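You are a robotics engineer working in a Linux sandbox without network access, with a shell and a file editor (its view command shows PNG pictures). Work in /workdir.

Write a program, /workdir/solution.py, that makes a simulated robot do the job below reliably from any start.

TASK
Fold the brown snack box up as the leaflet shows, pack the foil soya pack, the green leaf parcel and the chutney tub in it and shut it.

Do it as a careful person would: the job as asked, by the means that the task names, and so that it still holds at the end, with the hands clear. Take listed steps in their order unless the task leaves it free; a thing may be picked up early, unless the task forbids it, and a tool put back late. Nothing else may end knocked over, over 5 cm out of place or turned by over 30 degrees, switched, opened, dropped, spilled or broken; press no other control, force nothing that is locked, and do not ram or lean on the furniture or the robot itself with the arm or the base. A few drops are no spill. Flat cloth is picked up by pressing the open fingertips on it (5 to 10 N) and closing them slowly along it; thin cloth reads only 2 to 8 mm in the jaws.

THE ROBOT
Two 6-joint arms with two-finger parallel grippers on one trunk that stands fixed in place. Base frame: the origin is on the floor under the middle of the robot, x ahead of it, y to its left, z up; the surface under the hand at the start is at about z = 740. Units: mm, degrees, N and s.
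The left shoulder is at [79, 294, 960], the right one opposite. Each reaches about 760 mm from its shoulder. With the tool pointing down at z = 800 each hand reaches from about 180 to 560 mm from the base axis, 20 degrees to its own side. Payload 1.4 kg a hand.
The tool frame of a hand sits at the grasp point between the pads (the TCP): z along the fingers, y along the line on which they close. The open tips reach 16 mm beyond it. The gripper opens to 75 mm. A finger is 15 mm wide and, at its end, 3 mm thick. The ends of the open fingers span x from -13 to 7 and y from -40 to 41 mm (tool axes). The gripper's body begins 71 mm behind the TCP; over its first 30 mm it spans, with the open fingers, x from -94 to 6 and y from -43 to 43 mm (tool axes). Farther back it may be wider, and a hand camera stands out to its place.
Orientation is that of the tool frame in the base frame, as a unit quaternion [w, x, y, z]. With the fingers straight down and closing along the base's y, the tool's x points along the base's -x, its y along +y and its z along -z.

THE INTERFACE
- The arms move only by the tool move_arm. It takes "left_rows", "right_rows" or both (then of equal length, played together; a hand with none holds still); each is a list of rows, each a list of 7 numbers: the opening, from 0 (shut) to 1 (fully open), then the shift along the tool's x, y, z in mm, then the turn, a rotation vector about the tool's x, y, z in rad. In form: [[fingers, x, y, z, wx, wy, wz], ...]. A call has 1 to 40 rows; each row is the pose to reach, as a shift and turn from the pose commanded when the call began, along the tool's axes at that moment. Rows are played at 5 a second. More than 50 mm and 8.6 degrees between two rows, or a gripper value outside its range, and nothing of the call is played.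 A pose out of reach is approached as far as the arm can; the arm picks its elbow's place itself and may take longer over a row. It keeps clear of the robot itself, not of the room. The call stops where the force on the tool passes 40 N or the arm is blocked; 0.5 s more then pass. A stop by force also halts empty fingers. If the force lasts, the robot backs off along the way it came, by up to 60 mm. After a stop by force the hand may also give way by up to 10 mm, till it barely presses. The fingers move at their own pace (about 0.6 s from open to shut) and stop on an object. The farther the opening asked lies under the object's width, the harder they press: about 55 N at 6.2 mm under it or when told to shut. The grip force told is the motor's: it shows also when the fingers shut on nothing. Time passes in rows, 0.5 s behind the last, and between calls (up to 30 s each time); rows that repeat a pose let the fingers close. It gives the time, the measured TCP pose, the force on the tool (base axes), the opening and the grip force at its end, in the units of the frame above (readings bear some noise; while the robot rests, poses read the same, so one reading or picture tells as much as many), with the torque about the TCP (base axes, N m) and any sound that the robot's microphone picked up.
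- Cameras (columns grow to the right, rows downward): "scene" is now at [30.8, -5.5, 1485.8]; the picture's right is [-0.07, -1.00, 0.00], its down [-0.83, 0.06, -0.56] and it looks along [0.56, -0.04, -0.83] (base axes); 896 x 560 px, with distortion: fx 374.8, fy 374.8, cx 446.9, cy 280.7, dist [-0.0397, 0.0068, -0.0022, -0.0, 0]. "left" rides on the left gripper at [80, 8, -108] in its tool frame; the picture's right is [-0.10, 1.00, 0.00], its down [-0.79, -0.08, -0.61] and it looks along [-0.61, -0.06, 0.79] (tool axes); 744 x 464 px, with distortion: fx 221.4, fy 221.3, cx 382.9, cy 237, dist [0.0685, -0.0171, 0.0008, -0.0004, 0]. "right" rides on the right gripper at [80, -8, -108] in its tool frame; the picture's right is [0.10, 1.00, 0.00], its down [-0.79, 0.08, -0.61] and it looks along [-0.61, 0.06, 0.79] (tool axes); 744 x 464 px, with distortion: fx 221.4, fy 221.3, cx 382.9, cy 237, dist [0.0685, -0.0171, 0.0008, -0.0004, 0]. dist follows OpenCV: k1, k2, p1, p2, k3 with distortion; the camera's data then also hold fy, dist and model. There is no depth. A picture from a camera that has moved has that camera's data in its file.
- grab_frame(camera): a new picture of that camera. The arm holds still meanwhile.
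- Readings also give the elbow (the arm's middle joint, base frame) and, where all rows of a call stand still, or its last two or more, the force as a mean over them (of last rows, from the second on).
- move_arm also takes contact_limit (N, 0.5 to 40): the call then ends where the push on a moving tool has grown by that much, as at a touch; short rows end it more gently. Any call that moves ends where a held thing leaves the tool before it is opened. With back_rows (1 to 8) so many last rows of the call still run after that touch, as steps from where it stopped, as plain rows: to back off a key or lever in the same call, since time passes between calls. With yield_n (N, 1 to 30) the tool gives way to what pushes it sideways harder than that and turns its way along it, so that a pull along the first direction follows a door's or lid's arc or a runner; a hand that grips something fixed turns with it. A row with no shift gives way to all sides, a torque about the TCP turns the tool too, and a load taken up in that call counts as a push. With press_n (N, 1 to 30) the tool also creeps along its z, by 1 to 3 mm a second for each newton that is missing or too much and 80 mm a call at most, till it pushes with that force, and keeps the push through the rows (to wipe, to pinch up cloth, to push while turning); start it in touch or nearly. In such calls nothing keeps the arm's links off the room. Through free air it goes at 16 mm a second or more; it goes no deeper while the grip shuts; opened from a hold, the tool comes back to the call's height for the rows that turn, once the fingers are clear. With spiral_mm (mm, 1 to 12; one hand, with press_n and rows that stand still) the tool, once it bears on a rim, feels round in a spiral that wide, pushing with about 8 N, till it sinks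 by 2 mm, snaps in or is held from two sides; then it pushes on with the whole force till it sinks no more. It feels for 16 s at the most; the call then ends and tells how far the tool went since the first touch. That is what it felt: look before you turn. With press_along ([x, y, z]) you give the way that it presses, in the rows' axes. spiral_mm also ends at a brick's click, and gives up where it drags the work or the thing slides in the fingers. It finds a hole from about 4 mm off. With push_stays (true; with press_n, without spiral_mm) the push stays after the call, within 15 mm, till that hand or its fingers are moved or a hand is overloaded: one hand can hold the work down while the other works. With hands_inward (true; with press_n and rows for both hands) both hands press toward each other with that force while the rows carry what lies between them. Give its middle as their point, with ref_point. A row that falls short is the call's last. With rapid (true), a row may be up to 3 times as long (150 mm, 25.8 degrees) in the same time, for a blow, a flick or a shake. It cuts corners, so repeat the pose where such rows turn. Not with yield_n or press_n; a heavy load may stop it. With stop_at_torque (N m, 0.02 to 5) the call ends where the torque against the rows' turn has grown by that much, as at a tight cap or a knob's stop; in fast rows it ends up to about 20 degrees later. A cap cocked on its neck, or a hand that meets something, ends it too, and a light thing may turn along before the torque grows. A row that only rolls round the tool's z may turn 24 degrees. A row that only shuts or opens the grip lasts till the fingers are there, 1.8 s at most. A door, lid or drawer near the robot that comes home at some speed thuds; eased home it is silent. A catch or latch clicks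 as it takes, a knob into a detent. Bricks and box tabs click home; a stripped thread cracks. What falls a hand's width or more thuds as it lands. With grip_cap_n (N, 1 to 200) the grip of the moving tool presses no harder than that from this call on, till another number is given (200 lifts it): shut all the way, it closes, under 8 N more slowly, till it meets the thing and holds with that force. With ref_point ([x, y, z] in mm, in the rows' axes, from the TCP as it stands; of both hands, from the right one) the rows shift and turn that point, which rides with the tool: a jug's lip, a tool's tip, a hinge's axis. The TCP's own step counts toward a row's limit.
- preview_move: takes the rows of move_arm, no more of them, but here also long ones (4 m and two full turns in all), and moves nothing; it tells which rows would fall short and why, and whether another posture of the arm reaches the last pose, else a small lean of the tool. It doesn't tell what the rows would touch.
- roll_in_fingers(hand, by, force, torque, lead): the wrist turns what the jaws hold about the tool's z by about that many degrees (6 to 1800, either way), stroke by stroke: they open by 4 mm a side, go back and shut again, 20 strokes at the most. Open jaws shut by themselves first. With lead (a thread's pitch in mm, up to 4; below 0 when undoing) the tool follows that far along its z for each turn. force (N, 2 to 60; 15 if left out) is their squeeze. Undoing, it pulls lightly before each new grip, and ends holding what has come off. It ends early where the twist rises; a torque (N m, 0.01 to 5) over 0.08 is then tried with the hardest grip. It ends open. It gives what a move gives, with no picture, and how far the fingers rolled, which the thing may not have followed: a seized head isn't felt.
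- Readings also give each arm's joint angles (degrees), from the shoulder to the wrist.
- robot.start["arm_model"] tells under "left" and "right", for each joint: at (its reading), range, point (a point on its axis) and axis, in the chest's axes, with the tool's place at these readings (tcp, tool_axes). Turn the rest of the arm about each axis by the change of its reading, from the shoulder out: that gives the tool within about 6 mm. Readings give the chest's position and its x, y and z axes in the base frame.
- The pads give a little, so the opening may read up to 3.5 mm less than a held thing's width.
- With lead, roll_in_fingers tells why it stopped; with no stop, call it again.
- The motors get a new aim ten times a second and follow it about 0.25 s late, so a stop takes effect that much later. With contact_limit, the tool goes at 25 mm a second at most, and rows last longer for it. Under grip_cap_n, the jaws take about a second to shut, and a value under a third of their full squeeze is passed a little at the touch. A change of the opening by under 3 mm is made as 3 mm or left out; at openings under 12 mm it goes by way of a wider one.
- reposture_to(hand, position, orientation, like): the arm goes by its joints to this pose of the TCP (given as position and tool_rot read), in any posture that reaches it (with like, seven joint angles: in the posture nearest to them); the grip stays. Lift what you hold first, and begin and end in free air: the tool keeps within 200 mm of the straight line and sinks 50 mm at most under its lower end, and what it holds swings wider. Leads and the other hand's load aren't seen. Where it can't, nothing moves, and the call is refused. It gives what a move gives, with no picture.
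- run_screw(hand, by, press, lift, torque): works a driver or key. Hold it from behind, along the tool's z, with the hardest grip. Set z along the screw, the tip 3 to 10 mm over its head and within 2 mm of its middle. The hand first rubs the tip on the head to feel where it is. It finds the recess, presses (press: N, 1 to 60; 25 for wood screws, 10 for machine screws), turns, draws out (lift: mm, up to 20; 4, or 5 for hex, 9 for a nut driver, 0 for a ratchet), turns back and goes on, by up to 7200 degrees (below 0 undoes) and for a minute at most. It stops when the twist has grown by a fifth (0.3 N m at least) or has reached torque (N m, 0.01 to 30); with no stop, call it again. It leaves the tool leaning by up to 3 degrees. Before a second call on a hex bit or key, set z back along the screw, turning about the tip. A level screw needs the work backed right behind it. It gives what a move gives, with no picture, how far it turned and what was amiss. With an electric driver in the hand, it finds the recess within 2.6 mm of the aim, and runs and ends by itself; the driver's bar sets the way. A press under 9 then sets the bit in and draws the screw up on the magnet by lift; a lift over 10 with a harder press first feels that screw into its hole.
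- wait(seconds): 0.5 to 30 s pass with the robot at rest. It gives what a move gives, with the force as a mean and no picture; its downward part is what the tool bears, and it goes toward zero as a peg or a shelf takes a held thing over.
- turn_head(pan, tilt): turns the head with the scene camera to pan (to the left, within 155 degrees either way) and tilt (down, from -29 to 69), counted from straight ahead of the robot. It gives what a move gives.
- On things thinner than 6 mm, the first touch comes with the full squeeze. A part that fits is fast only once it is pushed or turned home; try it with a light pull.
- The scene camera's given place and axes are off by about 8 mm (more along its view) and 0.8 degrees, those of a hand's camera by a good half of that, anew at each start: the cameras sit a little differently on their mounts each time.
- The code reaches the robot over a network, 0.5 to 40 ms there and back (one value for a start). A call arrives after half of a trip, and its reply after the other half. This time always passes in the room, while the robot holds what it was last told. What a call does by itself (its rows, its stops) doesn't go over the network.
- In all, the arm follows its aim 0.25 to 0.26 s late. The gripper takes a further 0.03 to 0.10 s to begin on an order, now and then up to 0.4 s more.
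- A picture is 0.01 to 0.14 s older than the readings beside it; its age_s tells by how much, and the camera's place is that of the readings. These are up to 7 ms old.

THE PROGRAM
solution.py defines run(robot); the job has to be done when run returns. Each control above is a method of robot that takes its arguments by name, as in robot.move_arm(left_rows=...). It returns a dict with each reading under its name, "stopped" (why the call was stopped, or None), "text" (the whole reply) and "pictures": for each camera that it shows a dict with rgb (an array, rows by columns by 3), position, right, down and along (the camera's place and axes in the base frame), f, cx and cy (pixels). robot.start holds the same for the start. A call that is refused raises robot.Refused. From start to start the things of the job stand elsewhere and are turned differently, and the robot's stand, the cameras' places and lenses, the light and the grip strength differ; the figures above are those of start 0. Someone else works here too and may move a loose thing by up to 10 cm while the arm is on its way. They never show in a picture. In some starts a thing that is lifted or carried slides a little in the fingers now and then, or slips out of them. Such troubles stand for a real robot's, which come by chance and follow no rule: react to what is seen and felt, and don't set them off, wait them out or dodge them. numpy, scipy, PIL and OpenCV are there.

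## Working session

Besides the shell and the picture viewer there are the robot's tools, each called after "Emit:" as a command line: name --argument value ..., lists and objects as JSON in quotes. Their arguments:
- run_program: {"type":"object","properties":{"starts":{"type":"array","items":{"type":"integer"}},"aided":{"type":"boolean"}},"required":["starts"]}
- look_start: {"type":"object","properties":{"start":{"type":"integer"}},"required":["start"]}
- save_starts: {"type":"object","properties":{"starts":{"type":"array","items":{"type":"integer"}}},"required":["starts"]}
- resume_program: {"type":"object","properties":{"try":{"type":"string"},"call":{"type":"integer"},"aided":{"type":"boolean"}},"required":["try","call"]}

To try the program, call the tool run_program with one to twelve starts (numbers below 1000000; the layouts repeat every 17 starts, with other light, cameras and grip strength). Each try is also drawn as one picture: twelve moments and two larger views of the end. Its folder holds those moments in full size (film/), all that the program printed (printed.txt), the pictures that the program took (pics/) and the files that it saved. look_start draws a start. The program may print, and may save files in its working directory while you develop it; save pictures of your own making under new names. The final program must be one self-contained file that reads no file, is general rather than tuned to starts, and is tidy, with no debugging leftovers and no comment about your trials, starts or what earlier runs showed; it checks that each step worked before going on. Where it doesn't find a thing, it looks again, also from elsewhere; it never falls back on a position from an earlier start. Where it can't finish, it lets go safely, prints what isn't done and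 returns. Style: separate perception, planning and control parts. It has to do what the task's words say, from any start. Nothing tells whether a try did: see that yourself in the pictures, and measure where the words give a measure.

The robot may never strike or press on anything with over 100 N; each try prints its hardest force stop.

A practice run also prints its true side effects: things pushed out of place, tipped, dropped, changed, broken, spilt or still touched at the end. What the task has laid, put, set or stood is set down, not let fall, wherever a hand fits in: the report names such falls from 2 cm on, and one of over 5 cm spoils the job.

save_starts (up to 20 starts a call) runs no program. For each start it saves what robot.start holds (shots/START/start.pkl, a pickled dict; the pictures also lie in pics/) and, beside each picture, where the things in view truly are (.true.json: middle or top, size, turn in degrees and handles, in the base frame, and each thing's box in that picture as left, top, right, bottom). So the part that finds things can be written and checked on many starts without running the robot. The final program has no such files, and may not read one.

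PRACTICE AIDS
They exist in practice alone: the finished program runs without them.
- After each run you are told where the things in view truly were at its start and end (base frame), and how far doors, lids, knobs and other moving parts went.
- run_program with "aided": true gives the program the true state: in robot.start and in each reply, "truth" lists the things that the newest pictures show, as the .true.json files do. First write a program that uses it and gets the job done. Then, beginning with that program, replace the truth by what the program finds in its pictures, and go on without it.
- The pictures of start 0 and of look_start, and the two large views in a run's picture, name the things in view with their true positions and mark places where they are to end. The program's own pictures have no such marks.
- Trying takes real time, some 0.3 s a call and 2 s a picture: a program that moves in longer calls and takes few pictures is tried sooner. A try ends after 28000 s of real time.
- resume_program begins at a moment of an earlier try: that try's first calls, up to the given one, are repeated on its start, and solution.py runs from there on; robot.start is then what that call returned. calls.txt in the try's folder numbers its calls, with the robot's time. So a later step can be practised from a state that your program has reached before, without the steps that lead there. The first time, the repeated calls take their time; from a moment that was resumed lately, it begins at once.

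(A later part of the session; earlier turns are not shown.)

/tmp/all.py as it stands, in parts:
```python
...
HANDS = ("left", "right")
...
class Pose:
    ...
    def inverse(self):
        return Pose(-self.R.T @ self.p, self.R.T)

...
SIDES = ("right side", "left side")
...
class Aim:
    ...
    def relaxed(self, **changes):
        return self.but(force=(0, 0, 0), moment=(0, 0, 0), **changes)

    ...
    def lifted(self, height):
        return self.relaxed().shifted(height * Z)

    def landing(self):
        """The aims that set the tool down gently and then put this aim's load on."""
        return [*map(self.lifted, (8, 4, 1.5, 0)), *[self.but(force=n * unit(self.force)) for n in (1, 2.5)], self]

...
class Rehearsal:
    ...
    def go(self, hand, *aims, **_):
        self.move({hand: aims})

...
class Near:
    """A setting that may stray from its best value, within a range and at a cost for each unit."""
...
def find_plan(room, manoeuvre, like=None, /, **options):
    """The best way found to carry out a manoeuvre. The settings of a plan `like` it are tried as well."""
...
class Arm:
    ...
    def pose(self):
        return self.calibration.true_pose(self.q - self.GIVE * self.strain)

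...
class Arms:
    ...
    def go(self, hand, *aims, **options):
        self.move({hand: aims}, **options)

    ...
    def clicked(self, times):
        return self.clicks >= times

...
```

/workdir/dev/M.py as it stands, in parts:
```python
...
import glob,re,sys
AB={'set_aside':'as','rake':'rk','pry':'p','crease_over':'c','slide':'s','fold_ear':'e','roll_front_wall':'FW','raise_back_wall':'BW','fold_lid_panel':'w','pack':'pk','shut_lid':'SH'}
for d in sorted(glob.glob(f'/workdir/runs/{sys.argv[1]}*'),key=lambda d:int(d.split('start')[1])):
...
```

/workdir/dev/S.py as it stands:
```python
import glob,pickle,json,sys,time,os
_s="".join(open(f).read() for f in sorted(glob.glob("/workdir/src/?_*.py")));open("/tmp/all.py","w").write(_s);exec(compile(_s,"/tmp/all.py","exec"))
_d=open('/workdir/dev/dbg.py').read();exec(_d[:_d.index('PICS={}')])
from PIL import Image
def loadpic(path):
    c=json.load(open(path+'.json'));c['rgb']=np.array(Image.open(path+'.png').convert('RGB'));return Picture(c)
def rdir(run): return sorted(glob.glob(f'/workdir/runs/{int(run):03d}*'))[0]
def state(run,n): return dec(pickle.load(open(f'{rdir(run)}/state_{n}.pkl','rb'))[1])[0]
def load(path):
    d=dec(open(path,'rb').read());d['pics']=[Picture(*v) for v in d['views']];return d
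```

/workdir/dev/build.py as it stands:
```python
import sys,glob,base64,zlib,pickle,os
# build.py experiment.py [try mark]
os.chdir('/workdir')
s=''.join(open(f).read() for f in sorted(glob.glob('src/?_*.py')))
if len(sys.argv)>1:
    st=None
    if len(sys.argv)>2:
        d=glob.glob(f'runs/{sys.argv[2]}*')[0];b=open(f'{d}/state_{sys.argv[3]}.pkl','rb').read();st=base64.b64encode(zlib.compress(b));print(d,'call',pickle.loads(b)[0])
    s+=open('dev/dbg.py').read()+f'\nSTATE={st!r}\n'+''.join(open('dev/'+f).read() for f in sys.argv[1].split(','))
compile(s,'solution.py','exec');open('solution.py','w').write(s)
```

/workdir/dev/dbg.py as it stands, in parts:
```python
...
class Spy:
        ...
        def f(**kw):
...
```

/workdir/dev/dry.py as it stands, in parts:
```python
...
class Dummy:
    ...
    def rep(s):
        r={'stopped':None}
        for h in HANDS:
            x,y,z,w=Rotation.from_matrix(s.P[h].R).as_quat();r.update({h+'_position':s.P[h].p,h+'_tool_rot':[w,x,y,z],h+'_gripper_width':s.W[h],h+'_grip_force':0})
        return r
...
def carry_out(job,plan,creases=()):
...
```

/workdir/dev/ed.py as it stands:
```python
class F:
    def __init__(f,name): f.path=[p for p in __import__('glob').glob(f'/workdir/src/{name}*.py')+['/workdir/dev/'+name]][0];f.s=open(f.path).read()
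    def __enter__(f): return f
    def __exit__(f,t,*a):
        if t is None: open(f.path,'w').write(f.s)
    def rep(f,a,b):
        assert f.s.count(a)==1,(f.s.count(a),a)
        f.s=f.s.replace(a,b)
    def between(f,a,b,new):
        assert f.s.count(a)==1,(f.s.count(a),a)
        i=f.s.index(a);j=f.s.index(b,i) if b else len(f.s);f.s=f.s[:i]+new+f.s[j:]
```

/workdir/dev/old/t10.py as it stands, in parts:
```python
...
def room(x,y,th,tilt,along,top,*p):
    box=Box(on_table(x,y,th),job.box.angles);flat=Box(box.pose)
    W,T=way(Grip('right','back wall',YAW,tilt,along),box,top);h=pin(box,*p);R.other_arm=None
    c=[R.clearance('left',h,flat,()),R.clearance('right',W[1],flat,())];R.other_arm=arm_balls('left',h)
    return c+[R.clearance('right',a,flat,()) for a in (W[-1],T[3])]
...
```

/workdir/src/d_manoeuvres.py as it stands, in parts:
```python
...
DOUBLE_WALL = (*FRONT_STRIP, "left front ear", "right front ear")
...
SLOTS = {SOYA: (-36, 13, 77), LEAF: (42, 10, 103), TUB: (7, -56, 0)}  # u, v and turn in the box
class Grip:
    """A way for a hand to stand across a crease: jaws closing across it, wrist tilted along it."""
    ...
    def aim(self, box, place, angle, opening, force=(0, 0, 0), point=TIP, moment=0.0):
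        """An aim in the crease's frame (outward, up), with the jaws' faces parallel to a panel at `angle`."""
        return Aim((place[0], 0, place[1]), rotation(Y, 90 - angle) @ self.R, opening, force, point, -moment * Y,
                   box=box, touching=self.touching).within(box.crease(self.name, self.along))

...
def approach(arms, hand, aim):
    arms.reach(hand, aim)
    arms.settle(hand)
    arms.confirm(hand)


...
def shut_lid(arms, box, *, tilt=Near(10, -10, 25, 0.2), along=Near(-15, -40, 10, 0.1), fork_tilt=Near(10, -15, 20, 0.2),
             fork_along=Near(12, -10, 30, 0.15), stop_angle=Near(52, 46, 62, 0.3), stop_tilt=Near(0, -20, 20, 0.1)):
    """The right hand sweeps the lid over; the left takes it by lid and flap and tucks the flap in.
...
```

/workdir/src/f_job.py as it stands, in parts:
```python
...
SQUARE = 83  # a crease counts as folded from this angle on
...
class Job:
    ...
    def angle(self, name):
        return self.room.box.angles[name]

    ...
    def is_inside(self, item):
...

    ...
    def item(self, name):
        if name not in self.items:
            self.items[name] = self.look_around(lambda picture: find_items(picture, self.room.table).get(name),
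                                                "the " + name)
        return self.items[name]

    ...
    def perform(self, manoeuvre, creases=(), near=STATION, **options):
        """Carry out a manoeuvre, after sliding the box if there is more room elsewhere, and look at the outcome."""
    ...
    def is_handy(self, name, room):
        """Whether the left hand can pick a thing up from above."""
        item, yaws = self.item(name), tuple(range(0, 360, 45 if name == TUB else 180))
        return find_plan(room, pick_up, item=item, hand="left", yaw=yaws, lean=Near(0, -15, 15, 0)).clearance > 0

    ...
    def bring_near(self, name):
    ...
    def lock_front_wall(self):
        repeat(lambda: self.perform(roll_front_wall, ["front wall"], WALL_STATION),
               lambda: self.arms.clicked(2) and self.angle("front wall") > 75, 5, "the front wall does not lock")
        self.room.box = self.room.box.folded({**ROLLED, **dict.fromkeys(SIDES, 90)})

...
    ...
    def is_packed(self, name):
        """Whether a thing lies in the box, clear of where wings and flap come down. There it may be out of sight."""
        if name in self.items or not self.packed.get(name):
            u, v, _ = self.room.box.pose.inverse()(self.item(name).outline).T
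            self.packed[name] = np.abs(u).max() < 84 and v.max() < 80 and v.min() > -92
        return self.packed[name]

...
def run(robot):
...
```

```bash
cd /workdir/dev; cat > /tmp/a.py <<'E'
from ed import F
with F('d') as f:
    f.rep("LEAF: (43, 13, 103)","LEAF: (42, 10, 103)")
    f.rep('''def raise_back_wall(arms''','''def press_tabs(arms, box, *, hand=HANDS, yaw=(-26, 26, 154, 206), tilt=Near(0, -20, 20, 0.3),
               lean=Near(8, 0, 22, 0.3), along=Near(0, -55, 55, 0.05)):
    """Press the front wall's tabs home again: each grip on that wall eases them out a little."""
    pressing = Grip("front wall", yaw, tilt, along, DOUBLE_WALL).aim(box, (-8, 58), 90 + lean, 18, -20 * Z)
    approach(arms, hand, pressing.lifted(30))
    arms.go(hand, *pressing.landing(), step=12, hold=4)
    arms.go(hand, pressing.relaxed(), pressing.lifted(50), step=14)


def raise_back_wall(arms''')
with F('f') as f:
    f.rep("        self.packed = {}\n","        self.packed = {}\n        self.wall_grips = 0  # since the front wall's tabs were last pressed home\n")
    f.rep('''        return np.abs(self.room.box.pose.inverse()(item.foot.p)[:2]).max() < 80 and self.angle("front wall") > SQUARE
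''','''        on_base = np.abs(self.room.box.pose.inverse()(item.foot.p)[:2]).max() < 80
        return on_base and min(map(self.angle, SIDES)) > SQUARE
''')
    f.rep('''        try:
            plan.run(self.arms)''','''        self.wall_grips += self.arms.clicked(2) and plan.manoeuvre in (slide, raise_back_wall, fold_lid_panel)
        try:
            plan.run(self.arms)''')
    f.rep('''    def raise_back_wall(self):
''','''    def keep_front_wall_locked(self, allowed_grips=1):
        self.lock_front_wall()
        if self.wall_grips > allowed_grips:
            plan = find_plan(self.room, press_tabs)
            if plan.clearance > 0:
                self.carry_out(plan)
                self.wall_grips = 0
                self.lock_front_wall()

    def raise_back_wall(self):
''')
    f.rep('''                     turn=Near(turn, -50, 50, 0.05))
        self.lock_front_wall()''','''                     turn=Near(turn, -50, 50, 0.05))
        self.keep_front_wall_locked()''')
    f.rep("np.abs(u).max() < 81 and v.max() < 78 and v.min() > -90","np.abs(u).max() < 84 and v.max() < 80 and v.min() > -92")
    f.between('''        waiting = [name for name in SLOTS''','''    def pack_items''','''        self.keep_front_wall_locked()
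        waiting = [name for name in SLOTS if not self.is_packed(name)]
        for name in waiting:
            if self.is_inside(self.item(name)):
                return self.carry_out(find_plan(self.room, pack, item=self.item(name)))
            if self.is_handy(name, self.room):
                return self.perform(pack, item=self.item(name))
        for name in waiting[:1]:
            self.bring_near(name)

''')
    f.rep('''    def shut_lid(self):
''','''    def shut_lid(self):
        self.keep_front_wall_locked(allowed_grips=0)
''')
E
python /tmp/a.py 2>&1 || PYTHONPATH=. python /tmp/a.py; cat dry.py | head -60; ls ../runs | tail -14
```

```text
Traceback (most recent call last):
  File "/tmp/a.py", line 1, in <module>
    from ed import F
ModuleNotFoundError: No module named 'ed'
# dry run of whole job on a layout with a kinematic dummy: dry.py layout [first_step [last_step]]
from S import *
import os
def layout(s):
    f=[f for f in sorted(glob.glob('../runs/0[7-9]*/state_57.pkl')) if int(f.split('start')[1].split('/')[0])%17==s and f>'../runs/079'][-1]
    j=dec(pickle.load(open(f,'rb'))[1])[0]
    return j.room.table,j.leaflet,j.room.box,j.items
class Dummy:
    class Refused(Exception): pass
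    def __init__(s): s.P={h:PARKING[h].tool for h in HANDS};s.W={h:75 for h in HANDS};s.start={**s.rep(),'pictures':pickle.load(open('../shots/0/start.pkl','rb'))['pictures']};s.n=s.rows=0
    def rep(s):
        r={'stopped':None}
        for h in HANDS:
            x,y,z,w=Rotation.from_matrix(s.P[h].R).as_quat();r.update({h+'_position':s.P[h].p,h+'_tool_rot':[w,x,y,z],h+'_gripper_width':s.W[h],h+'_grip_force':0})
        return r
    def move_arm(s,**k):
        s.n+=1
        for h in HANDS:
            if h+'_rows' in k: r=np.array(k[h+'_rows'][-1]);s.P[h]=s.P[h].nudged(np.r_[r[1:4],np.degrees(r[4:])]);s.W[h]=J.arms[h].aim.opening;n=len(k[h+'_rows'])
        s.rows+=n;return s.rep()
    def reposture_to(s,hand,position,orientation): w,x,y,z=orientation;s.P[hand]=Pose(position,Rotation.from_quat([x,y,z,w]).as_matrix());return s.rep()
    def wait(s,**k): return s.rep()

def look(job,*c):
    job.arms.park();job.room.things={**{n:i for n,i in job.items.items() if not job.is_inside(i)},'leaflet':job.leaflet}
_co=Job.carry_out
def carry_out(job,plan,creases=()):
    if plan.penalty>float(os.environ.get('Q',-1)) or plan.clearance<0: print('  ',show(plan),flush=True)
    else: print('  ',plan.manoeuvre.__name__[:5],end='')
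    S=plan.settings;m=plan.manoeuvre;b=job.room.box
    for n,i in job.items.items():
        if job.is_inside(i): job.items[n]=Item(n,plan.outcome.pose@b.pose.inverse()@i.foot)
    i=S.get('item')
    if m is set_aside: job.items[i.name]=Item(i.name,on_table(S['x']+S['x_shift'],S['y'],S['turn']*(i.name!=TUB)))
    if m is rake: job.items[i.name]=Item(i.name,i.foot.shifted((S['stroke']-12)*rotation(Z,S['veer'])@unit(([380,300,0]-i.foot.p)*[1,1,0])))
    if m is pack: u,v,w=SLOTS[i.name];job.items[i.name]=Item(i.name,b.pose@Pose((u,v,0),rotation(Z,w)))
    if m is pry: a=b.angles[S['name']];plan.outcome=b.folded({S['name']:16 if a<8 else 31 if a<25 else 66})
    if m is crease_over: plan.outcome=plan.outcome.folded({n:-12 for n in carried_by([S['name']])[1:]})
    _co(job,plan,creases)
    if m is roll_front_wall: job.arms.clicks=2
_pt=plan_transit
def pt(room,hand,start,end,other):
    path=_pt(room,hand,start,end,other);g=room.gaps(hand,[a.relaxed(touching=None,box=end.box) for a in [start]+path],[other]);k=min(g,key=lambda k:g[k].min())
    if g[k].min()<-2 and g[k].argmin()>0: print(f'      transit {hand} {k} {g[k].min():.0f} at {g[k].argmin()}/{len(path)}')
    return path
import S;S.plan_transit=pt
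Job.look=look;Job.carry_out=carry_out;Arms.moved_things=lambda *a:set();Arms.locate=lambda s,h,i:i;Arms.settle=lambda *a,**k:None
def setup(s):
    global J
    J=Job(Dummy());J.room.table,J.leaflet,J.room.box,J.items=layout(s)
    for h in HANDS: J.arms.jump(h,PARKING[h]);J.arms[h].friction*=0
    J.look();return J
if __name__=='__main__':
  for s in map(int,sys.argv[1].split(',')):
    setup(s);t0=time.time();o=J.room.table.outline;print('LAYOUT',s,'table',o[:,0].min().round(),o[:,1].max().round(),'leaflet',J.leaflet.pose((-70,0,-150))[:2].round(),round(J.leaflet.pose.yaw),round(J.leaflet.size[1]))
    try:
        for name,step in J.steps()[1:int(sys.argv[2]) if len(sys.argv)>2 else None]: step()
    except Failed as e: print('FAILED',e)
    print('   calls',J.robot.n,'rows',J.robot.rows,'cpu',round(time.time()-t0))
088_start50
089_start29
090_start51
090_start52
090_start53
090_start54
090_start55
090_start56
090_start57
090_start58
090_start59
090_start60
090_start62
090_start66
```

```bash
cd /workdir/dev; sed -i "s/'shut_lid':'SH'}/'shut_lid':'SH','press_tabs':'pt','drag':'dr'}/; s/'pk':0}/'pk':0,'pt':0}/" M.py; sed -i 's/if plan.penalty>float/if plan.manoeuvre is press_tabs or plan.penalty>float/' dry.py; (OMP_NUM_THREADS=1 Q=25 timeout 550 python dry.py 4 > /tmp/d4.txt 2>&1 &) ; OMP_NUM_THREADS=1 Q=25 timeout 550 python dry.py 12; sleep 20; cat /tmp/d4.txt; python build.py w.py
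```

```text
LAYOUT 12 table 242.0 461.0 leaflet [690. -54.] 3 436
   set_a   pry   pry   pry   creas   slide   pry   pry   pry   creas   fold_   fold_   fold_   fold_   slide   roll_   raise   slide   fold_   press_tabs left yaw-26 P0 
   slide   fold_   press_tabs left yaw-26 P0 
   fold_   pack   pack   pack   press_tabs left yaw-26 P0 
   shut_   calls 325 rows 3156 cpu 58
LAYOUT 4 table 161.0 394.0 leaflet [ 511. -224.] 14 436
   set_a   set_a   set_a   pry   pry   pry   creas   slide   pry dip3 squeeze13 right yaw-90 tilt7 along35 lean32 RS P26 stand:0
   pry   pry   creas   slide   fold_   fold_   fold_   fold_   slide   roll_front_wall tilt-29 side_yaw90 top_yaw206 top_tilt17 top_lean22 P37 OA:-0 leaflet:0 reach:1
      transit right other arm -4 at 29/34
   raise   fold_   press_tabs left yaw-26 P0 
   slide   fold_   press_tabs left yaw-26 P0 
   fold_   pack   pack   pack   press_tabs left yaw154 P0 
   shut_   calls 345 rows 3270 cpu 77
```

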